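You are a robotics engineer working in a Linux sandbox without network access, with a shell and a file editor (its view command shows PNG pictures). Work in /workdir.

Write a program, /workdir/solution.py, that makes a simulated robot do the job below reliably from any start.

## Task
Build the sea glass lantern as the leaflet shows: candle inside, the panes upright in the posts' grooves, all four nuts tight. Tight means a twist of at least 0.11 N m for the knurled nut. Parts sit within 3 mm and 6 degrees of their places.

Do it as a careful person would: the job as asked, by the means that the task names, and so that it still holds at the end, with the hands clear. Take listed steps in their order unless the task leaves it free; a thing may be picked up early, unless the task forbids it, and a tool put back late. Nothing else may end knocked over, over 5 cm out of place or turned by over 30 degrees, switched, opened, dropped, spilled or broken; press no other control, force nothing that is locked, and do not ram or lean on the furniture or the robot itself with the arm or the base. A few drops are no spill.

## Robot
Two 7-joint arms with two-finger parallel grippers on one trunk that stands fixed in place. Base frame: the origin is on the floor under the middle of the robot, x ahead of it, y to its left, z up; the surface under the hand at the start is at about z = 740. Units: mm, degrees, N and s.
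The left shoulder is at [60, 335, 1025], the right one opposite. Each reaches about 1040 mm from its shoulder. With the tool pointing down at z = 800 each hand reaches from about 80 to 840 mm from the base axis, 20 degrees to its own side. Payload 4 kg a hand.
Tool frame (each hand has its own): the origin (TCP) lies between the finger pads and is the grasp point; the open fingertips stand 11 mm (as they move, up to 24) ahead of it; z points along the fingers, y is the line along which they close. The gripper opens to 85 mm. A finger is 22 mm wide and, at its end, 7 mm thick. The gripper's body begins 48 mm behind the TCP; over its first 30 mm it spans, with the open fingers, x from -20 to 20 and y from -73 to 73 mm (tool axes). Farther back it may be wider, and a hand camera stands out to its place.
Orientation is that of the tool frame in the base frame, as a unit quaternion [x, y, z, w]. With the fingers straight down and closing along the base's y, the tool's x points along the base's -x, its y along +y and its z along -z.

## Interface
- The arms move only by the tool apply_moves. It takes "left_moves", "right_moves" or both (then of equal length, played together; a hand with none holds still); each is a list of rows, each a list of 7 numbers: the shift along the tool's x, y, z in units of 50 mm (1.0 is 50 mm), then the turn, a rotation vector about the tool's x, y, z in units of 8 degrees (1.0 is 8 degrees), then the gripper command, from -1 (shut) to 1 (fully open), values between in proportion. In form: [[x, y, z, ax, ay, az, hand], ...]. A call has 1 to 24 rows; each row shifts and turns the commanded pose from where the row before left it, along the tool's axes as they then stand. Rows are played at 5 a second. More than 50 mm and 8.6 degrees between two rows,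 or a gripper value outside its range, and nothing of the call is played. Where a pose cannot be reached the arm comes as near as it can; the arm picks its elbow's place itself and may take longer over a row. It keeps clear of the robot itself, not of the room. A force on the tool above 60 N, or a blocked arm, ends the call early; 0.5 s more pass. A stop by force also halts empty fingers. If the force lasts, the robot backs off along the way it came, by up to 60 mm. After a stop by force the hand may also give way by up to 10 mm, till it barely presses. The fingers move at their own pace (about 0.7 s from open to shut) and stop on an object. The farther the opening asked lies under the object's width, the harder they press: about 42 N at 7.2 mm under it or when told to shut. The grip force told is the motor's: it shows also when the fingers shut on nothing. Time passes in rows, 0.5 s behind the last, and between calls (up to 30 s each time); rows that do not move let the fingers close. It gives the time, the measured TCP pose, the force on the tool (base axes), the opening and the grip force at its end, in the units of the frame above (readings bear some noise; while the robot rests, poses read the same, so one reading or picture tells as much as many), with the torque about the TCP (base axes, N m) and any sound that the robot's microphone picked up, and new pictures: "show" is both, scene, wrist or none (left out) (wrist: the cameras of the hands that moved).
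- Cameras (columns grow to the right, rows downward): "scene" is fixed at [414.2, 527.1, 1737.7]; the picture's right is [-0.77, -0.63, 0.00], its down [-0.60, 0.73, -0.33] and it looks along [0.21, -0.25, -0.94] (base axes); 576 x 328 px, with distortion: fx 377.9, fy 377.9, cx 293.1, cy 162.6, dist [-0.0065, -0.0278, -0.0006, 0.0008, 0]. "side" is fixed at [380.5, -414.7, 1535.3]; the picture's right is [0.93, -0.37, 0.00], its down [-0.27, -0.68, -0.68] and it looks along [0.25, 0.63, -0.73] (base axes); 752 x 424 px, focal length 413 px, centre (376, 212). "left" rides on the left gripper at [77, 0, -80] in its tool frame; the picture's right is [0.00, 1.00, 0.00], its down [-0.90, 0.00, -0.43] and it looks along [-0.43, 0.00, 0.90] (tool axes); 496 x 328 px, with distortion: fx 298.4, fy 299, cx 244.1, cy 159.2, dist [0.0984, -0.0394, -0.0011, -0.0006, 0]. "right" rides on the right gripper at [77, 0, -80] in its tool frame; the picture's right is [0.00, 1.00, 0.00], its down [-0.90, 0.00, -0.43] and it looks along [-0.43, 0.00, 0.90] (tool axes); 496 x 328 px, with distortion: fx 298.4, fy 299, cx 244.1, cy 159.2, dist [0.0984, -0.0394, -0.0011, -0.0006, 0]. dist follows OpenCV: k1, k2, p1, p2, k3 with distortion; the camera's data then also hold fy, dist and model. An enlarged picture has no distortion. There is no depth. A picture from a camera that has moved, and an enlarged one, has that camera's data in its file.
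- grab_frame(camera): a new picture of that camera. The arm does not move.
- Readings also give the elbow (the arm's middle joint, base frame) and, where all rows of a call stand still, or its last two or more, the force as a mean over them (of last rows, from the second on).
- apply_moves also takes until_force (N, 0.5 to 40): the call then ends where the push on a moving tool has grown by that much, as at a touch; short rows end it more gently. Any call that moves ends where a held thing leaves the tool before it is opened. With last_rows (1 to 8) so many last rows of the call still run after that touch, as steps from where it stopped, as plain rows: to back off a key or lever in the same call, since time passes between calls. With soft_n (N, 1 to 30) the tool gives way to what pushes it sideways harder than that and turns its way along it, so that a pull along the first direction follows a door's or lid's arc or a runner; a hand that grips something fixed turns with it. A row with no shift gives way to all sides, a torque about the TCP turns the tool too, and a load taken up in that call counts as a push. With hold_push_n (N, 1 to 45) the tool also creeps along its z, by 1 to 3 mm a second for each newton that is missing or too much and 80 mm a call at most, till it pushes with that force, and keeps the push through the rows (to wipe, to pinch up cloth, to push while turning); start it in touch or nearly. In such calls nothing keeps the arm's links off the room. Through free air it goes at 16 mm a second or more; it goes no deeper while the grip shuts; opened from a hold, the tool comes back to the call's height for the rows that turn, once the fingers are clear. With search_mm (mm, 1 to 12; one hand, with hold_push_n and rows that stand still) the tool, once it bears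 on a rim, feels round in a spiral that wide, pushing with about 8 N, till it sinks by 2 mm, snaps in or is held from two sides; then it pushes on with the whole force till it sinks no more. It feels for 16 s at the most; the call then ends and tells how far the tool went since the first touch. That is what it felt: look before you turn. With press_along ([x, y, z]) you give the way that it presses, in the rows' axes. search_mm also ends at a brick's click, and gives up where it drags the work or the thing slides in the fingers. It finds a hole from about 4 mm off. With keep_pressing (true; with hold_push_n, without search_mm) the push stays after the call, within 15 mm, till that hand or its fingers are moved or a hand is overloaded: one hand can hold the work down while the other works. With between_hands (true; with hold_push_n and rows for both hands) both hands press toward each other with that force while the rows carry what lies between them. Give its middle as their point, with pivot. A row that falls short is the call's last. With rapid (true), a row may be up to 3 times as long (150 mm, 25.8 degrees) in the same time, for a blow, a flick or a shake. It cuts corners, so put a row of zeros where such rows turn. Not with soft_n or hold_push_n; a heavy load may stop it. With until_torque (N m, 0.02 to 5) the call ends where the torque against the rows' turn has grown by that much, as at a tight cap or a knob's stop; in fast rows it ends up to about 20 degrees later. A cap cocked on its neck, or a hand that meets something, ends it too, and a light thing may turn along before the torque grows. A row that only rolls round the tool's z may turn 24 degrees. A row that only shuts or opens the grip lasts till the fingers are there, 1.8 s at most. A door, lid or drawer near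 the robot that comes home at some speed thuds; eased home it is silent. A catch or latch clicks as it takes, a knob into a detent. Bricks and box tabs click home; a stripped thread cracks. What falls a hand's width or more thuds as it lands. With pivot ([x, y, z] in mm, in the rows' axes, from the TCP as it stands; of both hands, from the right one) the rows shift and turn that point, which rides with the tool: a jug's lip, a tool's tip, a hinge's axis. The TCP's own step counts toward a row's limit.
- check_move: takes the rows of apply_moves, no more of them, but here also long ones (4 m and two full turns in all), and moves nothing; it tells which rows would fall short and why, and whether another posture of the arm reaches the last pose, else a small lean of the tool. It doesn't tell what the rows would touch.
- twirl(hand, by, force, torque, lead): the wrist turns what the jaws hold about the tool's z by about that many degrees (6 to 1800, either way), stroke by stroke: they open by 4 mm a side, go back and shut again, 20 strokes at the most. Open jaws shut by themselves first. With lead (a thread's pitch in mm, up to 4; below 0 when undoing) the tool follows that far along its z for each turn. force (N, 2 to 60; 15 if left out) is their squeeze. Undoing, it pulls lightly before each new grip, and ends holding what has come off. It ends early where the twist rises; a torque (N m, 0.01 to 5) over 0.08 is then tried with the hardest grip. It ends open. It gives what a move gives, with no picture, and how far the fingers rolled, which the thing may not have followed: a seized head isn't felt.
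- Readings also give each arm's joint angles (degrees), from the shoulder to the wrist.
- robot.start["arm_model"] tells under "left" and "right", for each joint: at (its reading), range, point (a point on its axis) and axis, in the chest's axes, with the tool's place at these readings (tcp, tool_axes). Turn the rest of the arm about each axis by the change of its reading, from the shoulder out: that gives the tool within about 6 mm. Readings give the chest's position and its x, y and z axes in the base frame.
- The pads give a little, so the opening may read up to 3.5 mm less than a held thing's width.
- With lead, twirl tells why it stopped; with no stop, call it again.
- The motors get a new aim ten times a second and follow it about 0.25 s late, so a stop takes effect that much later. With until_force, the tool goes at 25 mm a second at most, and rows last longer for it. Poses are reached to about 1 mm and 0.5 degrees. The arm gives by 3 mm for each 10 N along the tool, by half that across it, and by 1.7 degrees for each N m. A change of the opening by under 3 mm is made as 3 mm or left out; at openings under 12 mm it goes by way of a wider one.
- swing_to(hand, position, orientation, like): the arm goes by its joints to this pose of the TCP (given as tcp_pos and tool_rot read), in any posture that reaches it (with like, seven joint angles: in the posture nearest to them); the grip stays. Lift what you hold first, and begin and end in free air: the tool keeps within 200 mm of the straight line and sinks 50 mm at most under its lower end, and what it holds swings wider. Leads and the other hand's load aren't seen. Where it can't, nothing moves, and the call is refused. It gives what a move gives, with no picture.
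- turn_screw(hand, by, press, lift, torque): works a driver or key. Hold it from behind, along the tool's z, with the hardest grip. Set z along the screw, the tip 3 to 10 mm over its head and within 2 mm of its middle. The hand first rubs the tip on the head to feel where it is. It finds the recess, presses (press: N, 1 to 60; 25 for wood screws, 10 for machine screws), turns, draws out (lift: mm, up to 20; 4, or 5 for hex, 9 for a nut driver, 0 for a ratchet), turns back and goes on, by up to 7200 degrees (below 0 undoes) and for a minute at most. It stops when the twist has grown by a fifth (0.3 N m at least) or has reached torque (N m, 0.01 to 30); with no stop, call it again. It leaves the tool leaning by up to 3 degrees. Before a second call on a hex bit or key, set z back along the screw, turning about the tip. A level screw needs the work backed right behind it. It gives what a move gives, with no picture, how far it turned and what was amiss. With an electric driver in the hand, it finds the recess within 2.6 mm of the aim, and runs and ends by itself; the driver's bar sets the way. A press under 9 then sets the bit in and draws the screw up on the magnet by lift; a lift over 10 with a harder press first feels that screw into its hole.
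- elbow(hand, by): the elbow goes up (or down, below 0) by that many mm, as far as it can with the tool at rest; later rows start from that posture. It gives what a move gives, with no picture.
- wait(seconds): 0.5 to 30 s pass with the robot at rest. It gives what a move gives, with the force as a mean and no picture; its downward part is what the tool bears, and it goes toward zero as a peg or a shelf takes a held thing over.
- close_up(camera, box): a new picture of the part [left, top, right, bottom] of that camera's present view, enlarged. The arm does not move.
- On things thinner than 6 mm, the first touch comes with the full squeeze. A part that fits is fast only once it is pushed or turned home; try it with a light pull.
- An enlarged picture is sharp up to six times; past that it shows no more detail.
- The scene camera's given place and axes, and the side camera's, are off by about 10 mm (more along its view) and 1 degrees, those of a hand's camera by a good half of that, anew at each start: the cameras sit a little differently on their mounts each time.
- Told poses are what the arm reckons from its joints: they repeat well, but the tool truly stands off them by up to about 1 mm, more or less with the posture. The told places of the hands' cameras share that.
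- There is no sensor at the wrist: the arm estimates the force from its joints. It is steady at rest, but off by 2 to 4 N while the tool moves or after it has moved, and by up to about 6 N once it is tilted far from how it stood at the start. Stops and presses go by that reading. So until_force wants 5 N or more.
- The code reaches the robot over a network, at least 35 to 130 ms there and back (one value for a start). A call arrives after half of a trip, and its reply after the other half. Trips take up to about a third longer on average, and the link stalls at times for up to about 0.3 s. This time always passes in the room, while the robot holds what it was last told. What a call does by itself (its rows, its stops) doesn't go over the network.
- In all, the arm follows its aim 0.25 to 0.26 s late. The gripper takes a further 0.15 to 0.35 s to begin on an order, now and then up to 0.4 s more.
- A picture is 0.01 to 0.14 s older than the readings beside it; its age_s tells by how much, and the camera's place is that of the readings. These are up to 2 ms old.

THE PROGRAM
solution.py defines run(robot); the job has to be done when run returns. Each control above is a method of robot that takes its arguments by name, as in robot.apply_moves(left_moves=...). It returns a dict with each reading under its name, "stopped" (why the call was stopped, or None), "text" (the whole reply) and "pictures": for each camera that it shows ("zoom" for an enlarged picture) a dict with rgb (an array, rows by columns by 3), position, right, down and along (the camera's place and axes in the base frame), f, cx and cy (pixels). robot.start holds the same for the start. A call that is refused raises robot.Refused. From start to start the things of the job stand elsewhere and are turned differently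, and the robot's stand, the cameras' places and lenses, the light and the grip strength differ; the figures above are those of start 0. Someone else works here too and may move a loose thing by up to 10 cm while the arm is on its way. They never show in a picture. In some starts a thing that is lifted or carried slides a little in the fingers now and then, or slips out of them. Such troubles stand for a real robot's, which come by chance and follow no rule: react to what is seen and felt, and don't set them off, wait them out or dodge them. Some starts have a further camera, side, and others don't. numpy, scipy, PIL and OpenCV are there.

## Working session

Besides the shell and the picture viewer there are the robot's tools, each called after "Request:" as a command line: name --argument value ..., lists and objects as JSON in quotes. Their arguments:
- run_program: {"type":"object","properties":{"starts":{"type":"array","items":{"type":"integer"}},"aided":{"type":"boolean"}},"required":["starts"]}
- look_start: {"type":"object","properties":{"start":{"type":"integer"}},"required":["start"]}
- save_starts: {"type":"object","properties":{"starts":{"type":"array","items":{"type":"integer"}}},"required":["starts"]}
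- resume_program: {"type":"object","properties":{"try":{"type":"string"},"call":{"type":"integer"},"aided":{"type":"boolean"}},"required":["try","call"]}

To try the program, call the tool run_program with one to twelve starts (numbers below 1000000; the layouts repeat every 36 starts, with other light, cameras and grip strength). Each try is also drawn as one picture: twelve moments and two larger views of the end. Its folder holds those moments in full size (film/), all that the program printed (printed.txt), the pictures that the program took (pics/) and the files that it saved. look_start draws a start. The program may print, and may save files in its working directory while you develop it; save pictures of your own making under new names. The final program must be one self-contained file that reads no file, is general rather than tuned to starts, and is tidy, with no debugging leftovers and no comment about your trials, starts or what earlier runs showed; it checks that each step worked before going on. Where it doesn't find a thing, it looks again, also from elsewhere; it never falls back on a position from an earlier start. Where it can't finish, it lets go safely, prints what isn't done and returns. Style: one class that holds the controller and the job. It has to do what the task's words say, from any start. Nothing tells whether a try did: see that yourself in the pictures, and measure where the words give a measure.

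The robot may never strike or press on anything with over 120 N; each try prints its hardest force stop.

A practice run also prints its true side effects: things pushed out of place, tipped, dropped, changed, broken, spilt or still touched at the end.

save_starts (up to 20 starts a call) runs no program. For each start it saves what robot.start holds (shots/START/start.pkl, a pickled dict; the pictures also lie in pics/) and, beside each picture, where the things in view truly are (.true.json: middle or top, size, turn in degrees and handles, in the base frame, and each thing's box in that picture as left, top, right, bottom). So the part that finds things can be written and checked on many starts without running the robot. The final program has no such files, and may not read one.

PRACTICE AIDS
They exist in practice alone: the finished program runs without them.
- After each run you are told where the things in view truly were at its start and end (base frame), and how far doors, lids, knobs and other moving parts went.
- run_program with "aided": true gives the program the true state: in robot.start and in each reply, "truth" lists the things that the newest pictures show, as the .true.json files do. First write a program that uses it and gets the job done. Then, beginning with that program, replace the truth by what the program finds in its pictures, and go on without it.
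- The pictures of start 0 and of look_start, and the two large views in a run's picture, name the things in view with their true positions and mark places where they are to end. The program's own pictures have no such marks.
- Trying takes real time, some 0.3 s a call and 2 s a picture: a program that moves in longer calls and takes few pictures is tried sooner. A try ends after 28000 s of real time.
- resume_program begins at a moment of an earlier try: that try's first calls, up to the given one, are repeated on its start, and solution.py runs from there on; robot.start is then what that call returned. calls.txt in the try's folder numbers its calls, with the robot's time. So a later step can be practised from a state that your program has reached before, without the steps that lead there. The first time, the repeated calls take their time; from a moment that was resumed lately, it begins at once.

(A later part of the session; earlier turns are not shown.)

View /workdir/tmp/m0.png

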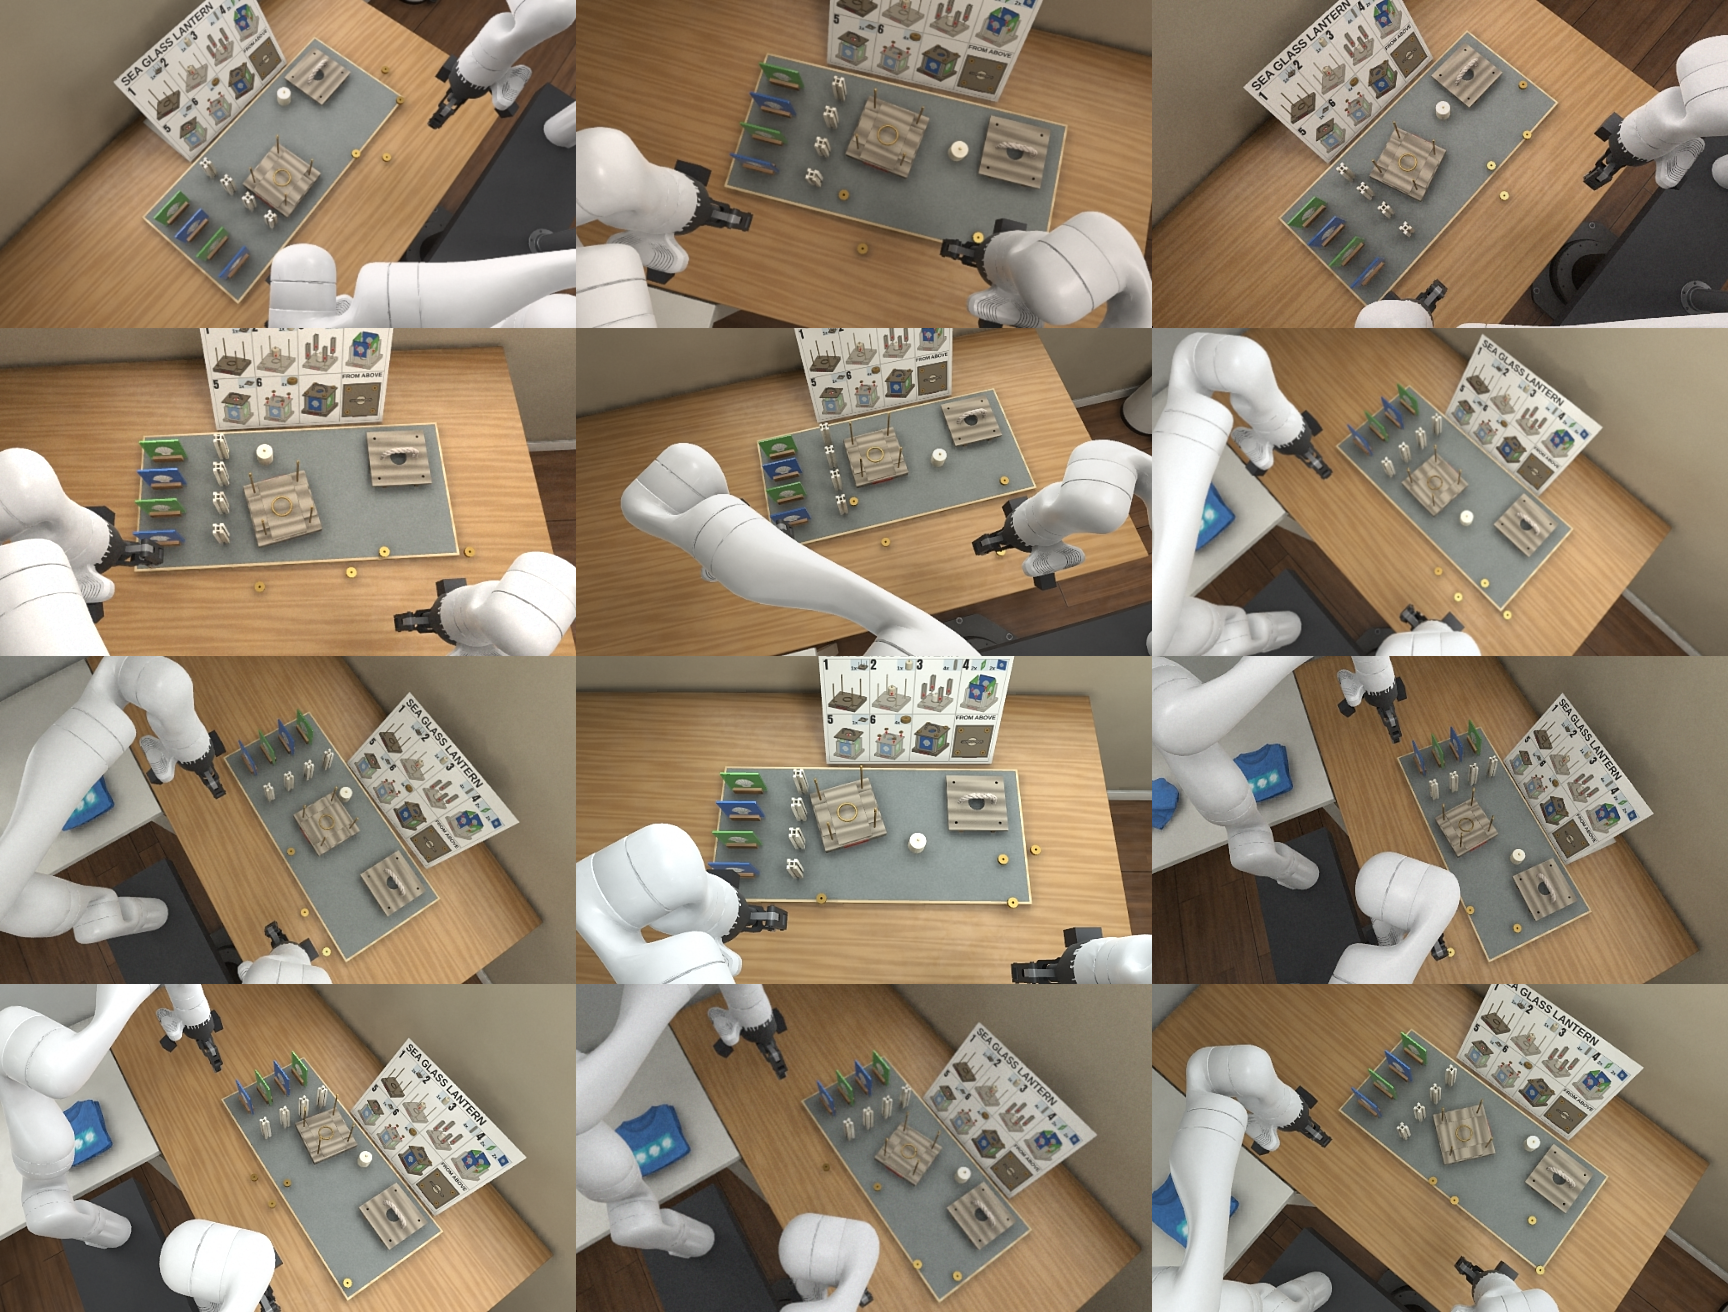

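```bash
cd /workdir; python3 -c "
import json,glob,pickle
for s in range(36):
    th={}
    for f in glob.glob(f'shots/{s}/pics/*.true.json'):
        for t in json.load(open(f))['things']:
            th[(t['name'],tuple(t['centre']))]=t
    g=lambda n:[t for k,t in sorted(th.items()) if t['name']==n]
    f=lambda t:'(%d,%d,%d|%d%s)'%(*t['centre'],t['yaw'],'' if t['tilt']==0 else ' T%d'%t['tilt'])
    print(s,'roof',*map(f,g('lantern roof')),'base',*map(f,g('lantern base')),'cand',*map(f,g('flameless candle')),'nuts',*map(f,g('knurled nut')), 'post0',f(g('grooved post')[0]),len(g('grooved post')),'blue',*[t['centre'][0] for t in g('blue glass pane')], set(k[0] for k in th)-{'lantern roof','lantern base','flameless candle','knurled nut','grooved post','blue glass pane','green glass pane','lantern work board'})
"
```

```text
0 roof (716,-11,793|-90) base (594,303,822|-178) cand (746,109,781|90) nuts (411,64,746|52) (481,-103,758|-63) (483,115,758|81) (575,-169,746|119) post0 (541,409,802|-90) 4 blue 541.0 681.0 set()
1 roof (716,-11,793|-90) base (679,278,822|-97) cand (684,115,781|-157) nuts (420,271,746|179) (507,29,758|94) (525,341,758|-6) (548,-27,758|-80) post0 (541,409,802|-90) 4 blue 541.0 681.0 set()
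2 roof (766,-61,793|-90) base (712,232,822|16) cand (742,64,781|163) nuts (470,126,746|154) (531,-39,758|37) (547,90,758|74) (632,-145,758|-158) post0 (591,359,802|-90) 4 blue 591.0 731.0 set()
3 roof (766,-61,793|-90) base (656,225,822|103) cand (788,259,781|38) nuts (478,282,746|-81) (500,75,746|9) (533,-199,746|120) (541,-2,758|6) post0 (591,359,802|-90) 4 blue 591.0 731.0 set()
4 roof (766,-61,793|-90) base (721,238,822|-88) cand (671,68,781|112) nuts (384,-16,746|-78) (480,270,746|92) (565,-91,758|176) (607,327,758|97) post0 (591,359,802|-90) 4 blue 591.0 731.0 set()
5 roof (766,39,793|-90) base (664,329,822|88) cand (651,181,781|-177) nuts (470,39,746|141) (481,132,746|81) (533,-95,746|-174) (551,11,758|63) post0 (591,459,802|-90) 4 blue 591.0 731.0 set()
6 roof (716,39,793|-90) base (645,294,822|-90) cand (745,340,781|-75) nuts (356,26,746|-158) (446,-23,746|104) (449,102,746|-68 T180) (507,275,758|-29) post0 (541,459,802|-90) 4 blue 541.0 681.0 set()
7 roof (766,39,793|-90) base (734,349,822|-72) cand (662,185,781|-125) nuts (528,-28,758|3) (533,403,758|-169) (628,-15,758|-134) (655,-98,746|-101) post0 (591,459,802|-90) 4 blue 591.0 731.0 set()
8 roof (716,-11,793|-90) base (589,263,822|6) cand (689,106,781|-2) nuts (389,94,746|-179) (390,-58,746|-63) (489,22,758|22) (590,-77,758|-49) post0 (541,409,802|-90) 4 blue 541.0 681.0 set()
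9 roof (766,-61,793|-90) base (749,256,822|171) cand (800,119,781|55) nuts (486,257,746|18) (491,156,746|123) (551,-139,758|156) (561,184,758|-105) post0 (591,359,802|-90) 4 blue 591.0 731.0 set()
10 roof (766,-61,793|-90) base (707,208,822|-70) cand (796,59,781|90) nuts (476,315,746|-95) (536,-67,758|-18) (569,172,758|-15) (606,-150,758|-15) post0 (591,359,802|-90) 4 blue 591.0 731.0 set()
11 roof (716,-11,793|-90) base (649,278,822|51) cand (746,109,781|90) nuts (480,-116,758|-174) (483,182,758|133) (488,263,758|91) (574,-21,758|110) post0 (541,409,802|-90) 4 blue 541.0 681.0 set()
12 roof (766,-61,793|-90) base (721,181,822|153) cand (795,320,781|-63) nuts (436,-3,746|-18) (460,124,746|103) (538,-82,758|-28) (576,175,758|14) post0 (591,359,802|-90) 4 blue 591.0 731.0 set()
13 roof (766,-11,793|-90) base (631,281,822|16) cand (650,121,781|-112) nuts (412,78,746|25) (450,252,746|-61) (532,138,758|15) (534,-109,758|-70) post0 (591,409,802|-90) 4 blue 591.0 731.0 {'folded blue t-shirt'}
14 roof (716,-61,793|-90) base (671,198,822|7) cand (634,60,781|-170) nuts (481,27,758|20) (496,-80,758|2) (502,-155,758|-180) (538,150,758|-41) post0 (541,359,802|-90) 4 blue 541.0 681.0 set()
15 roof (716,-11,793|-90) base (647,274,822|-143) cand (611,112,781|92) nuts (413,103,746|68) (417,-28,746|-148) (485,236,758|-121) (558,-113,758|-180) post0 (541,409,802|-90) 4 blue 541.0 681.0 set()
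16 roof (716,-11,793|-90) base (612,284,822|-54) cand (652,128,781|-71) nuts (400,222,746|-150) (482,11,758|123) (491,101,758|-6) (567,-112,758|40) post0 (541,409,802|-90) 4 blue 541.0 681.0 set()
17 roof (716,-11,793|-90) base (692,250,822|-84) cand (672,113,781|-44) nuts (425,81,746|-127) (522,-38,758|-85) (531,19,758|-161) (559,384,758|-86) post0 (541,409,802|-90) 4 blue 541.0 681.0 set()
18 roof (716,-61,793|-90) base (652,234,822|94) cand (617,69,781|135) nuts (485,-43,758|166) (499,300,758|-54) (508,235,758|171) (562,-71,758|27) post0 (541,359,802|-90) 4 blue 541.0 681.0 set()
19 roof (766,39,793|-90) base (725,336,822|74) cand (653,161,781|-22) nuts (475,268,746|67) (477,-98,746|-112) (550,118,758|12) (566,303,758|-139) post0 (591,459,802|-90) 4 blue 591.0 731.0 set()
20 roof (716,39,793|-90) base (656,262,822|-147) cand (598,428,781|172) nuts (483,128,758|163) (498,280,758|173) (502,227,758|-61) (520,46,758|-78) post0 (541,459,802|-90) 4 blue 541.0 681.0 set()
21 roof (716,-11,793|-90) base (645,244,822|-90) cand (749,287,781|-160) nuts (353,-35,746|-3) (432,-24,746|27) (481,195,758|-63) (502,302,758|-140) post0 (541,409,802|-90) 4 blue 541.0 681.0 set()
22 roof (716,-11,793|-90) base (592,249,822|-170) cand (645,118,781|102) nuts (400,77,746|38) (447,220,746|-10 T180) (496,-147,746|6) (591,-155,746|15 T180) post0 (541,409,802|-90) 4 blue 541.0 681.0 set()
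23 roof (716,-61,793|-90) base (645,194,822|-90) cand (646,84,781|-50) nuts (399,57,746|161) (479,103,758|-63) (505,199,758|-13) (529,90,758|-41) post0 (541,359,802|-90) 4 blue 541.0 681.0 set()
24 roof (716,-11,793|-90) base (608,236,822|101) cand (592,17,781|-69) nuts (441,60,746|-150) (448,259,746|123 T180) (479,326,758|-161) (532,16,758|-169) post0 (541,409,802|-90) 4 blue 541.0 681.0 set()
25 roof (716,-61,793|-90) base (671,217,822|105) cand (635,85,781|4) nuts (405,-82,746|-88) (412,173,746|-8) (541,1,758|-149) (579,-115,758|-98) post0 (541,359,802|-90) 4 blue 541.0 681.0 set()
26 roof (766,-61,793|-90) base (653,169,822|102) cand (641,24,781|109) nuts (446,166,746|-172) (536,-185,749|9 T36) (541,325,758|98) (565,-79,758|39) post0 (591,359,802|-90) 4 blue 591.0 731.0 set()
27 roof (716,-11,793|-90) base (680,252,822|-78) cand (609,121,781|-153) nuts (514,-97,758|100) (537,298,758|-116) (538,255,758|97) (540,-10,758|92) post0 (541,409,802|-90) 4 blue 541.0 681.0 set()
28 roof (716,-11,793|-90) base (679,187,822|-75) cand (750,369,781|52) nuts (395,65,746|-87) (524,287,758|-89) (533,44,758|80) (550,116,758|120) post0 (541,409,802|-90) 4 blue 541.0 681.0 set()
29 roof (716,-11,793|-90) base (632,291,822|-96) cand (599,-36,781|88) nuts (480,283,758|-177) (491,166,758|-57) (574,59,758|57) (599,-170,746|51) post0 (541,409,802|-90) 4 blue 541.0 681.0 set()
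30 roof (716,-11,793|-90) base (606,297,822|87) cand (749,226,781|-96) nuts (375,187,746|14) (479,-54,758|-161) (488,-119,758|-40) (563,-115,758|4) post0 (541,409,802|-90) 4 blue 541.0 681.0 set()
31 roof (716,39,793|-90) base (659,320,822|-9) cand (715,195,781|165) nuts (395,-89,746|-165) (480,-14,758|65) (496,194,758|-21) (497,423,758|-138) post0 (541,459,802|-90) 4 blue 541.0 681.0 set()
32 roof (716,39,793|-90) base (645,294,822|-90) cand (749,190,781|-30) nuts (484,-13,758|80) (517,244,758|75) (521,194,758|17) (549,-46,758|-89) post0 (541,459,802|-90) 4 blue 541.0 681.0 set()
33 roof (716,-11,793|-90) base (654,248,822|-95) cand (746,109,781|90) nuts (414,190,746|-70) (437,335,746|145) (480,-80,758|-173) (501,324,758|-124) post0 (541,409,802|-90) 4 blue 541.0 681.0 set()
34 roof (766,-61,793|-90) base (635,217,822|-23) cand (799,123,781|16) nuts (470,40,746|-25) (485,-99,746|111) (530,-9,758|-173) (592,-114,758|-49) post0 (591,359,802|-90) 4 blue 591.0 731.0 set()
35 roof (766,-61,793|-90) base (647,243,822|-90) cand (786,265,781|139) nuts (513,19,751|-86 T90) (560,-25,758|-178) (571,-121,758|45) (646,-241,746|-1) post0 (591,359,802|-90) 4 blue 591.0 731.0 set()
```

View /workdir/tmp/m1.png

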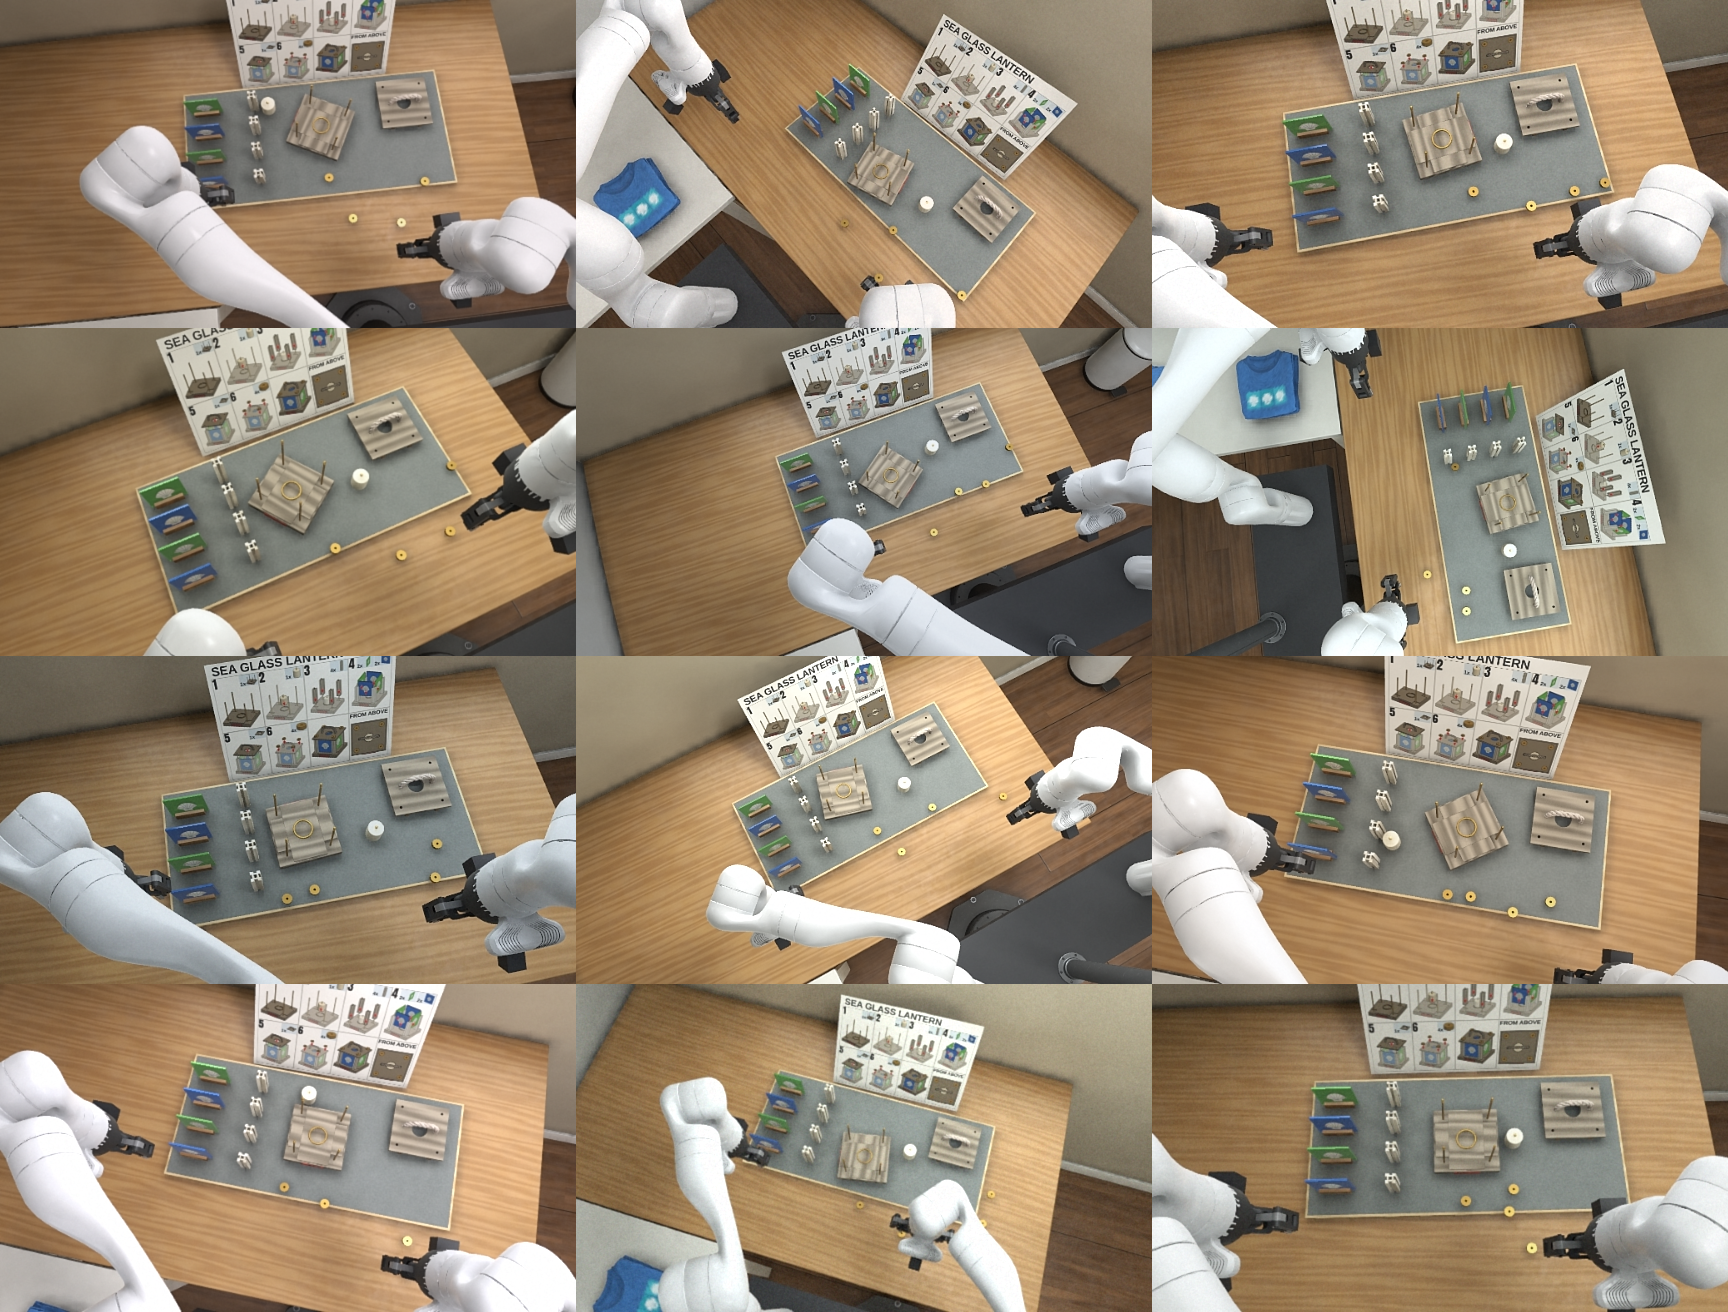

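```bash
cd /workdir; cat > solution.py <<'EOF'
import numpy as np, os, sys, time
from scipy.spatial.transform import Rotation as Rot
def Rdown(yaw, tilt=0):
    return Rot.from_euler('z',yaw,degrees=True)*Rot.from_quat([0,1,0,0])*Rot.from_euler('y',tilt,degrees=True)
def run(robot):
    print(os.getcwd(), os.listdir('.'), os.path.exists('/workdir/shots'), sys.version, os.cpu_count())
    print([a for a in dir(robot) if not a.startswith('_')])
    print(robot.start.get('truth'))
    for box in ([240,0,440,110],[240,0,340,60],[335,0,440,60],[240,52,345,110],[335,52,440,110],[225,105,325,205],[125,105,245,230],[360,110,450,185]):
        r=robot.close_up(camera='scene',box=box)
        print(r['text'],{k:(v if k!='rgb' else v.shape) for k,v in r['pictures']['zoom'].items()})
    r=robot.swing_to(hand='right',position=[700,280,1080],orientation=list(Rdown(0,-25).as_quat()))
    print(r['text'])
    r=robot.grab_frame(camera='right'); print(r['text'])
    for box in ([0,0,496,328],[0,0,248,164],[248,0,496,164],[0,164,248,328],[248,164,496,328]):
        r=robot.close_up(camera='right',box=box)
        print(r['text'],{k:(v if k!='rgb' else v.shape) for k,v in r['pictures']['zoom'].items()})
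EOF
```

```text
(no output)
```

Request:
run_program --starts '[7]' --aided true

```text
start 7: the program crashed; ended at 1 s after 9 calls; force stops 0; side effects: none; picture: runs/004_start7/film.png
truly, at the start (base frame, mm): lantern base middle [734.0, 349.0, 822.0], turned -72.0 degrees; flameless candle middle [662.0, 185.0, 781.0], turned -125.0 degrees; grooved post middle [591.0, 459.0, 802.0], turned -90.0 degrees; grooved post middle [661.0, 459.0, 802.0], turned -90.0 degrees; grooved post middle [731.0, 459.0, 802.0], turned -90.0 degrees; grooved post middle [801.0, 459.0, 802.0], turned -90.0 degrees; blue glass pane middle [731.0, 594.0, 799.0], turned -90.0 degrees; green glass pane middle [661.0, 594.0, 799.0], turned -90.0 degrees; green glass pane middle [801.0, 594.0, 799.0], turned -90.0 degrees; blue glass pane middle [591.0, 594.0, 799.0], turned -90.0 degrees; lantern roof middle [766.0, 39.0, 793.0], turned -90.0 degrees; knurled nut middle [533.0, 403.0, 758.0], turned -169.0 degrees; knurled nut middle [655.0, -98.0, 746.0], turned -101.0 degrees; knurled nut middle [528.0, -28.0, 758.0], turned 3.0 degrees; knurled nut middle [628.0, -15.0, 758.0], turned -134.0 degrees
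truly, at the end (base frame, mm): lantern base middle [734.0, 349.0, 822.0], turned -72.0 degrees; flameless candle middle [662.0, 185.0, 781.0], turned -125.0 degrees; grooved post middle [591.0, 459.0, 802.0], turned -90.0 degrees; grooved post middle [661.0, 459.0, 802.0], turned -90.0 degrees; grooved post middle [731.0, 459.0, 802.0], turned -90.0 degrees; grooved post middle [801.0, 459.0, 802.0], turned -90.0 degrees; blue glass pane middle [731.0, 594.0, 799.0], turned -90.0 degrees; green glass pane middle [661.0, 594.0, 799.0], turned -90.0 degrees; green glass pane middle [801.0, 594.0, 799.0], turned -90.0 degrees; blue glass pane middle [591.0, 594.0, 799.0], turned -90.0 degrees; lantern roof middle [766.0, 39.0, 793.0], turned -90.0 degrees; knurled nut middle [533.0, 403.0, 758.0], turned -169.0 degrees; knurled nut middle [655.0, -98.0, 746.0], turned -101.0 degrees; knurled nut middle [528.0, -28.0, 758.0], turned 3.0 degrees; knurled nut middle [628.0, -15.0, 758.0], turned -134.0 degrees
'cy': 882.8, 'age_s': 0.05, 'rgb': (326, 576, 3)}
5.41 times; it has an f, cx and cy of its own {'position': array([ 359.6,  289.5, 1764.4]), 'right': array([ 0.0178, -0.9998,  0.    ]), 'down': array([-0.9482, -0.0168, -0.3174]), 'along': array([ 0.3173,  0.0056, -0.9483]), 'f': 2409.8, 'cx': -223.9, 'cy': 882.1, 'age_s': 0.063, 'rgb': (326, 576, 3)}
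5.49 times; it has an f, cx and cy of its own {'position': array([ 359.6,  289.5, 1764.4]), 'right': array([ 0.0178, -0.9998,  0.    ]), 'down': array([-0.9482, -0.0168, -0.3174]), 'along': array([ 0.3173,  0.0056, -0.9483]), 'f': 2442.2, 'cx': 291.3, 'cy': 611.0, 'age_s': 0.076, 'rgb': (326, 576, 3)}
5.48 times; it has an f, cx and cy of its own {'position': array([ 359.6,  289.5, 1764.4]), 'right': array([ 0.0178, -0.9998,  0.    ]), 'down': array([-0.9482, -0.0168, -0.3174]), 'along': array([ 0.3173,  0.0056, -0.9483]), 'f': 2438.2, 'cx': -229.4, 'cy': 610.5, 'age_s': 0.042, 'rgb': (326, 576, 3)}
3.26 times; it has an f, cx and cy of its own {'position': array([ 359.6,  289.5, 1764.4]), 'right': array([ 0.0178, -0.9998,  0.    ]), 'down': array([-0.9482, -0.0168, -0.3174]), 'along': array([ 0.3173,  0.0056, -0.9483]), 'f': 1451.9, 'cx': 346.9, 'cy': 187.8, 'age_s': 0.056, 'rgb': (326, 576, 3)}
2.60 times; it has an f, cx and cy of its own {'position': array([ 359.6,  289.5, 1764.4]), 'right': array([ 0.0178, -0.9998,  0.    ]), 'down': array([-0.9482, -0.0168, -0.3174]), 'along': array([ 0.3173,  0.0056, -0.9483]), 'f': 1159.2, 'cx': 570.1, 'cy': 150.1, 'age_s': 0.079, 'rgb': (326, 576, 3)}
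4.35 times; it has an f, cx and cy of its own {'position': array([ 359.6,  289.5, 1764.4]), 'right': array([ 0.0178, -0.9998,  0.    ]), 'down': array([-0.9482, -0.0168, -0.3174]), 'along': array([ 0.3173,  0.0056, -0.9483]), 'f': 1935.9, 'cx': -199.0, 'cy': 228.8, 'age_s': 0.035, 'rgb': (326, 576, 3)}
Traceback (most recent call last):
  File "solution.py", line 12, in run
    r=robot.swing_to(hand='right',position=[700,280,1080],orientation=list(Rdown(0,-25).as_quat()))
Refused: it found no way there; nothing moved
```

```bash
cd /workdir; ls -R runs/004_start7; head -c 3000 runs/004_start7/printed.txt; cat runs/004_start7/calls.txt; python3 -c "
import cv2,numpy as np,glob
fs=sorted(glob.glob('runs/004_start7/pics/*zoom*.png'))
ims=[cv2.resize(cv2.imread(f),(576,326)) for f in fs]
cv2.imwrite('tmp/a.png',np.vstack([np.hstack(ims[1:3]),np.hstack(ims[3:5]),np.hstack([ims[0],ims[5]]),np.hstack(ims[6:8])]))
"
```

```text
runs/004_start7:
calls.txt
film
film.png
pics
printed.txt
solution.py

runs/004_start7/film:
00_0s.png
01_0s.png
02_0s.png
03_0s.png
04_0s.png
05_0s.png
06_1s.png
07_1s.png
08_1s.png
09_1s.png
10_1s.png
11_1s.png

runs/004_start7/pics:
000_left.json
000_left.png
000_right.json
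000_right.png
000_scene.json
000_scene.png
000_side.json
000_side.png
001_zoom.json
001_zoom.png
002_zoom.json
002_zoom.png
003_zoom.json
003_zoom.png
004_zoom.json
004_zoom.png
005_zoom.json
005_zoom.png
006_zoom.json
006_zoom.png
007_zoom.json
007_zoom.png
008_zoom.json
008_zoom.png
/workdir/runs/004_start7 ['.link', 'solution.py', 'printed.txt', 'pics'] True 3.13.15 (main, Aug  5 2026, 12:25:43) [GCC 15.3.0] 2
['Refused', 'start']
[{'name': 'lantern base', 'centre': [734.0, 349.0, 822.0], 'size': [150.0, 152.0, 140.0], 'yaw': -72.0, 'tilt': 0, 'foot_top_z': [752.0, 892.0]}, {'name': 'flameless candle', 'centre': [662.0, 185.0, 781.0], 'size': [38.0, 38.0, 58.0], 'yaw': -125.0, 'tilt': 0, 'foot_top_z': [752.0, 810.0]}, {'name': 'grooved post', 'centre': [591.0, 459.0, 802.0], 'size': [22.0, 22.0, 100.0], 'yaw': -90.0, 'tilt': 0, 'foot_top_z': [752.0, 852.0]}, {'name': 'grooved post', 'centre': [661.0, 459.0, 802.0], 'size': [22.0, 22.0, 100.0], 'yaw': -90.0, 'tilt': 0, 'foot_top_z': [752.0, 852.0]}, {'name': 'grooved post', 'centre': [731.0, 459.0, 802.0], 'size': [22.0, 22.0, 100.0], 'yaw': -90.0, 'tilt': 0, 'foot_top_z': [752.0, 852.0]}, {'name': 'grooved post', 'centre': [801.0, 459.0, 802.0], 'size': [22.0, 22.0, 100.0], 'yaw': -90.0, 'tilt': 0, 'foot_top_z': [752.0, 852.0]}, {'name': 'blue glass pane', 'centre': [731.0, 594.0, 799.0], 'size': [89.0, 5.0, 95.0], 'yaw': -90.0, 'tilt': 0, 'foot_top_z': [752.0, 847.0]}, {'name': 'green glass pane', 'centre': [661.0, 594.0, 799.0], 'size': [89.0, 5.0, 95.0], 'yaw': -90.0, 'tilt': 0, 'foot_top_z': [752.0, 847.0]}, {'name': 'green glass pane', 'centre': [801.0, 594.0, 799.0], 'size': [89.0, 5.0, 95.0], 'yaw': -90.0, 'tilt': 0, 'foot_top_z': [752.0, 847.0]}, {'name': 'blue glass pane', 'centre': [591.0, 594.0, 799.0], 'size':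 [89.0, 5.0, 95.0], 'yaw': -90.0, 'tilt': 0, 'foot_top_z': [752.0, 847.0]}, {'name': 'lantern roof', 'centre': [766.0, 39.0, 793.0], 'size': [140.0, 140.0, 57.0], 'yaw': -90.0, 'tilt': 0, 'foot_top_z': [764.0, 821.0]}, {'name': 'knurled nut', 'centre': [533.0, 403.0, 758.0], 'size': [23.0, 23.0, 12.0], 'yaw': -169.0, 'tilt': 0, 'foot_top_z': [752.0, 764.0]}, {'name': 'knurled nut', 'centre': [655.0, -98.0, 746.0], 'size': [23.0, 23.0, 12.0], 'yaw': -101.0, 'tilt': 0, 'foot_top_z': [740.0, 752.0]}, {'name': 'knurled nut', 'centre': [528.0, -28.0, 758.0], 'size': [23.0, 23.0, 12.0], 'yaw': 3.0, 'tilt': 0, 'foot_top_z': [752.0, 764.0]}, {'name': 'knurled nut', 'centre': [628.0, -15.0, 758.0], 'size': [23.0, 23.0, 12.0], 'yaw': -134.0, 'tilt': 0, 'foot_top_z': [752.0, 764.0]}]
2.87 times; it has an f, cx and cy of its own {'position': array([ 359.6,  289.5, 1764.4]), 'right': array([ 0.0178, -0.9998,  0.    ]), 'down': array([-0.9482, -0.0168, -0.3174]), 'along': array([ 0.3173,  0.0056, -0.9483]), 'f': 1279.5, 'cx': 152.9, 'cy': 472.9, 'age_s': 0.093, 'rgb': (326, 576, 3)}
5.42 times; it has an f, cx and cy of its own {'position': array([ 359.6,  289.5, 1764.4]), 'right': array([ 0.0178, -0.9998,  0.    ]), 'down': array([-0.9482, -0.0168, -0.3174]), 'along': array([ 0.3173,  0.0056, -0.9483]), 'f': 2413.2, 'cx': 305.1, 'cy': 882.8, 'age_s': 0.05, 'rgb': (326, 576, 3)}
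5.41 times; it has an f, cx and cy of its own {'position': array([ 359.6,  289.5, 1764.4]), 1 0.1 s close_up
2 0.2 s close_up
3 0.2 s close_up
4 0.3 s close_up
5 0.4 s close_up
6 0.5 s close_up
7 0.6 s close_up
8 0.7 s close_up
```

View /workdir/tmp/a.png

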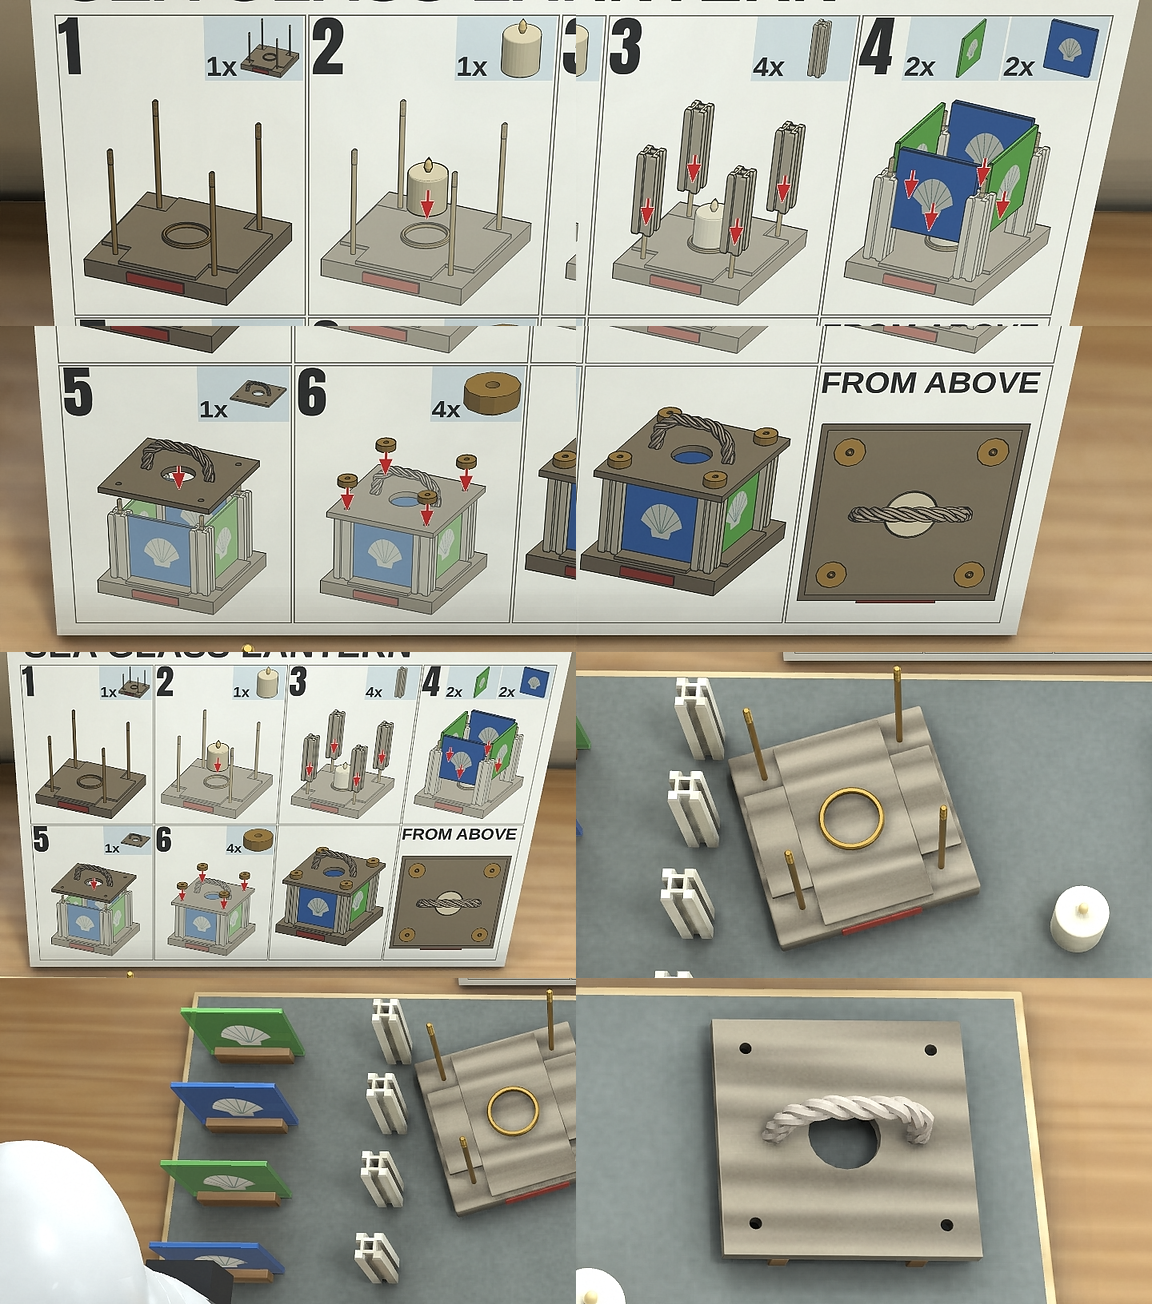

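```bash
cd /workdir; mkdir -p dev; cat > dev/kin.py <<'EOF'
import numpy as np, cv2
from scipy.spatial.transform import Rotation as Rot
def rv(v): return cv2.Rodrigues(np.asarray(v,float))[0]
def rz(d): return rv([0,0,np.radians(d)])
def ry(d): return rv([0,np.radians(d),0])
def rx(d): return rv([np.radians(d),0,0])
def logm(R): return Rot.from_matrix(R).as_rotvec()
def down(yaw,pitch=0,roll=0):
    """camera side (tool x) points along yaw; pitch>0 leans the fingers toward the camera side"""
    return rz(yaw)@np.diag([1.,-1,-1])@ry(pitch)@rx(roll)
class Arm:
    def __init__(s,m,chest):
        s.q0=np.radians(m['at']); s.pt=np.array(m['point'])+chest; s.ax=np.array(m['axis']); s.ax/=np.linalg.norm(s.ax,axis=1)[:,None]
        s.tcp=np.array(m['tcp'])+chest; s.R=np.array(m['tool_axes']).T; s.rng=np.radians(m['range'])
    def fk(s,q):
        R=np.eye(3);t=np.zeros(3);P=[];A=[]
        for i in range(7):
            P.append(R@s.pt[i]+t);A.append(R@s.ax[i])
            r=rv(s.ax[i]*(q[i]-s.q0[i])); t=t+R@(s.pt[i]-r@s.pt[i]); R=R@r
        return R@s.tcp+t,R@s.R,np.array(P),np.array(A)
    def ik(s,p,R,q,n=60):
        q=q.copy()
        for i in range(n):
            p0,R0,P,A=s.fk(q)
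            e=np.r_[p-p0,300*logm(R@R0.T)]
            if np.linalg.norm(e)<.2: break
            J=np.vstack([np.cross(A,p0-P).T,300*A.T])
            d=J.T@np.linalg.solve(J@J.T+100*np.eye(6),e)
            d*=min(1,.3/np.abs(d).max())
            q=np.clip(q+d,s.rng[:,0],s.rng[:,1])
        return q,np.linalg.norm(e)
EOF
python3 -c "
import sys;sys.path.insert(0,'dev')
from kin import *
import pickle
np.set_printoptions(precision=1,suppress=True,linewidth=150)
d=pickle.load(open('shots/7/start.pkl','rb'))
for h in ('left','right'):
  a=Arm(d['arm_model'][h],np.array(d['chest position']))
  p,R,P,A=a.fk(np.zeros(7));print(p,R,P,A,sep='\n')
  for q in ([0,40,0,60,0,80,0],[0,40,0,60,0,80,40],[30,40,0,60,0,80,0]):
    p,R,P,A=a.fk(np.radians(q));print(q,p,R[:,0],R[:,2])
a=Arm(d['arm_model']['left'],np.array(d['chest position']))
for z in (760,830,890,980,1050):
  for pitch in (0,15,30,45):
    q=np.radians([0,40,0,60,0,80,0])
    for x in range(500,1100,5):
        q2,e=a.ik(np.array([x,335,z]),down(0,pitch),q)
        if e>1 or q2[3]<np.radians(15):break
        q=q2
    print(z,pitch,x-5,np.degrees(q))
"

```

```text
[  60.4  328.6 2069.4]
[[-1. -0.  0.]
 [ 0. -1.  0.]
 [ 0.  0.  1.]]
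[[  60.2  329.9  896.4]
 [  60.2  335.2 1024.8]
 [  60.2  341.7 1235.1]
 [  60.3  335.3 1445.6]
 [  60.3  328.9 1653.9]
 [  60.3  328.8 1759.9]
 [  60.3  328.6 1927.3]]
[[ 0.  0. -1.]
 [ 0.  1.  0.]
 [ 0.  0.  1.]
 [ 0.  1. -0.]
 [ 0.  0.  1.]
 [ 0.  1. -0.]
 [ 0.  0.  1.]]
[0, 40, 0, 60, 0, 80, 0] [640.2 328.5 983. ] [ 1. -0. -0.] [-0. -0. -1.]
[0, 40, 0, 60, 0, 80, 40] [640.2 328.5 983. ] [ 0.8 -0.6 -0. ] [-0. -0. -1.]
[30, 40, 0, 60, 0, 80, 0] [561.8  38.7 983. ] [ 0.9 -0.5 -0. ] [-0.  0. -1.]
[  60.1 -328.7 2069.4]
[[-1.  0.  0.]
 [-0. -1.  0.]
 [ 0.  0.  1.]]
[[  60.2 -330.1  896.4]
 [  60.2 -335.5 1024.8]
 [  60.2 -341.8 1235.2]
 [  60.2 -335.5 1445.6]
 [  60.2 -329.1 1654. ]
 [  60.2 -329.  1759.9]
 [  60.1 -328.7 1927.4]]
[[ 0.  0.  1.]
 [ 0.  1.  0.]
 [ 0.  0. -1.]
 [-0.  1.  0.]
 [ 0.  0. -1.]
 [ 0.  1. -0.]
 [-0. -0. -1.]]
[0, 40, 0, 60, 0, 80, 0] [ 640.3 -328.7  983.1] [ 1.  0. -0.] [-0.  0. -1.]
[0, 40, 0, 60, 0, 80, 40] [ 640.3 -328.7  983.1] [0.8 0.6 0. ] [-0.  0. -1.]
[30, 40, 0, 60, 0, 80, 0] [561.9 -38.8 983.1] [ 0.9  0.5 -0. ] [-0.  0. -1.]
760 0 785 [-0.4 78.7  0.9 18.2 -0.9 83.1  0.7]
760 15 865 [-0.4 79.3  0.5 18.8 -0.6 66.9  0.6]
760 30 940 [-0.6 81.5 -0.4 19.2  0.2 49.2  0.6]
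760 45 495 [ 0. 40.  0. 60.  0. 80.  0.]
830 0 780 [-0.4 74.4  1.  15.2 -1.  90.3  0.7]
830 15 860 [-0.4 74.4  0.7 17.1 -0.9 73.4  0.7]
830 30 940 [-0.5 77.7  0.2 15.4 -0.5 57.   0.6]
830 45 495 [ 0. 40.  0. 60.  0. 80.  0.]
890 0 765 [-0.4 68.3  1.  18.2 -0.9 93.5  0.7]
890 15 850 [-0.4 70.2  0.9 15.8 -1.  79.   0.7]
890 30 930 [-0.4 72.2  0.7 16.9 -1.  60.9  0.7]
890 45 495 [ 0. 40.  0. 60.  0. 80.  0.]
980 0 735 [ -0.4  60.3   1.   19.4  -0.9 100.3   0.7]
980 15 820 [-0.4 61.5  0.9 18.7 -1.  84.8  0.7]
980 30 905 [-0.4 63.9  1.  19.  -1.3 67.   0.8]
980 45 985 [-0.5 68.8  0.2 17.2 -0.7 49.   0.7]
1050 0 705 [ -0.4  54.9   1.   17.8  -0.8 107.2   0.7]
1050 15 790 [-0.4 55.7  0.9 18.3 -1.  91.1  0.7]
1050 30 880 [-0.4 58.7  1.  17.5 -1.3 73.8  0.7]
1050 45 965 [ 0.1 63.4  4.8 16.3 -5.4 55.4  1.5]
```

```bash
cd /workdir; cat > dev/ex.py <<'EOF'
import numpy as np, pickle, time, cv2
from kin import *
np.set_printoptions(precision=2,suppress=True,linewidth=170)
class Ex:
    def __init__(s,robot):
        s.r=robot; s.last=robot.start; s.grip={'left':1.,'right':1.}; s.n=0; s.t0=time.time()
    def call(s,name,**k):
        r=getattr(s.r,name)(**k)
        if 'left_tcp_pos' in r: s.last=r
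        return r
    def pose(s,h): return np.array(s.last[h+'_tcp_pos'],float),Rot.from_quat(s.last[h+'_tool_rot']).as_matrix()
    def rows(s,h,way,step=40,turn=8):
        p,R=s.pose(h);out=[]
        for p1,R1 in way:
            p1=p if p1 is None else np.array(p1,float); R1=R if R1 is None else R1
            w=logm(R.T@R1); n=int(max(1,np.ceil(np.linalg.norm(p1-p)/step),np.ceil(np.degrees(np.linalg.norm(w))/turn)))
            d=(p1-p)/n
            for i in range(n):
                out.append([*map(float,R.T@d/50),*map(float,np.degrees(w)/n/8),s.grip[h]]); R=R@rv(w/n)
            p=p1
        return out
    def move(s,h,p=None,R=None,step=40,turn=8,tag='',**k):
        rows=s.rows(h,[(p,R)],step,turn)
        for i in range(0,len(rows),24):
            r=s.call('apply_moves',**{h+'_moves':rows[i:i+24]},**k)
            if r['stopped']: break
        s.rep(h,r,tag,p,R); return r
    def rep(s,h,r,tag='',p=None,R=None):
        p0,R0=s.pose(h)
        print('%.1f'%r['clock'],'rt%.0f'%(time.time()-s.t0),tag,h[0],p0,'' if p is None else 'e%s'%(p0-p),'' if R is None else 'a%.2f'%np.degrees(np.linalg.norm(logm(R0.T@R))),'F',r[h+'_contact_force'],'T',r[h+'_ft_torque'],'w',r[h+'_grip_width'],r[h+'_grasp_force'],'q',np.round(r[h+'_joint angles']).astype(int),r['stopped'] or '',[l for l in r['text'].split('\n') if not l.startswith(('left_','right_','clock','chest'))])
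    def hand(s,h,w,n=1):
        s.grip[h]=float(np.clip(w/42.5-1,-1,1))
        r=s.call('apply_moves',**{h+'_moves':[[0,0,0,0,0,0,s.grip[h]]]*n}); s.rep(h,r,'grip%g'%w); return r
    def swing(s,h,p,R,like=None):
        r=s.call('swing_to',hand=h,position=[*map(float,p)],orientation=[*map(float,Rot.from_matrix(R).as_quat())],**({'like':like} if like else {})); s.rep(h,r,'swing',p,R); return r
    def pic(s,h,tag,box=None):
        r=s.call('close_up',camera=h,box=[int(round(b)) for b in box]) if box is not None else s.call('grab_frame',camera=h)
        pic=dict(list(r['pictures'].values())[0]); pic['hand']=h; pic['truth']=r.get('truth'); pic['box']=box
        if h in s.grip: pic['tool']=s.pose(h); pic['width']=s.last[h+'_grip_width']
        s.n+=1; pickle.dump(pic,open('v%03d_%s.pkl'%(s.n,tag),'wb')); return pic
    def at(s,h,X,tag,size):
        p,R=s.pose(h); c=R.T@(np.array(X)-p)-[77,0,-80]
        v=np.array([[0,1,0],[-.9026,0,-.4304],[-.4304,0,.9026]])@c
        u=298.4*v[:2]/v[2]+[244,159]; hh=min(164,max(28,298.4*size/2/v[2])); hw=hh*496/328
        u=np.clip(u,[hw,hh],[496-hw,328-hh])
        return s.pic(h,tag,[u[0]-hw,u[1]-hh,u[0]+hw,u[1]+hh])
    def look(s,h,X,R,dist):
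        s.move(h,np.array(X)-R@(np.array([77,0,-80])+dist*np.array([-.4304,0,.9026])),R)
EOF
cat > solution.py <<'EOF'
import sys; sys.path.insert(0,'/workdir/dev')
from ex import *
def run(robot):
    e=Ex(robot)
    e.swing('left',[450,450,1000],down(0),[-15,20,0,95,0,65,15])
    e.swing('right',[520,-150,980],down(0),[20,30,0,80,0,70,-20])
    r=robot.grab_frame(camera='left'); print(r.keys(), r['text'])
    for w in (85,40,20,0):
        e.hand('left',w); e.pic('left','fing%d'%w); e.at('left',[450,450,1000],'fingz%d'%w,60)
    e.hand('left',85)
    P=[541,409,852]
    e.look('left',P,down(0,25),130); e.pic('left','post'); e.at('left',P,'posttop',35)
    e.look('left',P,down(0,50),130); e.at('left',P,'posttop',45)
    e.look('left',[541,409,802],down(0,60),200); e.at('left',[541,409,802],'post',120);  e.at('left',[541,409,752],'postfoot',45)
    P=[541,544,800]
    e.look('left',P,down(0,60),200); e.at('left',P,'pane',120)
    e.move('left',[500,544,980])
    e.look('left',[541,544,847],down(0,25),160); e.at('left',P,'pane',100)
    e.look('left',[541,544,847],down(-70,45),160); e.at('left',P,'pane',130); e.at('left',[541,588,760],'panefoot',45)
    e.move('left',[500,544,1000])
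    P=[594,303,772]
    e.look('left',P,down(0,25),300); e.pic('left','base'); e.at('left',P,'base',220); e.at('left',P,'ring',70); e.at('left',[544,249,892],'rod',25)
    e.look('left',[544,249,892],down(0,60),140); e.at('left',[544,249,885],'rod',25); e.at('left',[544,249,772],'rodfoot',50)
    P=[716,-11,772]
    e.look('right',P,down(25,25),250); e.at('right',P,'roof',200); e.at('right',[664,-63,772],'hole',30)
    e.look('right',P,down(0,65),220); e.at('right',P,'roof',140)
    P=[575,-169,752]
    e.move('right',[550,-150,900])
    e.look('right',P,down(0,25),140); e.at('right',P,'nut',30)
    e.look('right',P,down(0,0),140); e.at('right',P,'nut',30)
    e.look('right',P,down(30,55),140); e.at('right',P,'nut',30)
    e.pic('side','s'); e.pic('scene','s')
EOF
cat > dev/mont.py <<'EOF'
import sys,glob,pickle,cv2,numpy as np,os
def mont(ims,cols=3,w=496,out='/workdir/tmp/a.png',names=None):
    h=w*328//496
    ims=[cv2.resize(i,(w,h),interpolation=cv2.INTER_AREA) for i in ims]
    if names:
        for i,n in zip(ims,names): cv2.putText(i,n,(3,14),0,.45,(0,0,0),3);cv2.putText(i,n,(3,14),0,.45,(0,255,255),1)
    while len(ims)%cols: ims.append(ims[0]*0)
    cv2.imwrite(out,np.vstack([np.hstack(ims[i:i+cols]) for i in range(0,len(ims),cols)]))
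if __name__=='__main__':
    cols,w=int(sys.argv[1]),int(sys.argv[2]); fs=sys.argv[3:]
    ims=[pickle.load(open(f,'rb'))['rgb'][...,::-1].copy() if f.endswith('pkl') else cv2.imread(f) for f in fs]
    mont(ims,cols,w,names=[os.path.basename(f)[:-4] for f in fs])
EOF
```

```text
(no output)
```

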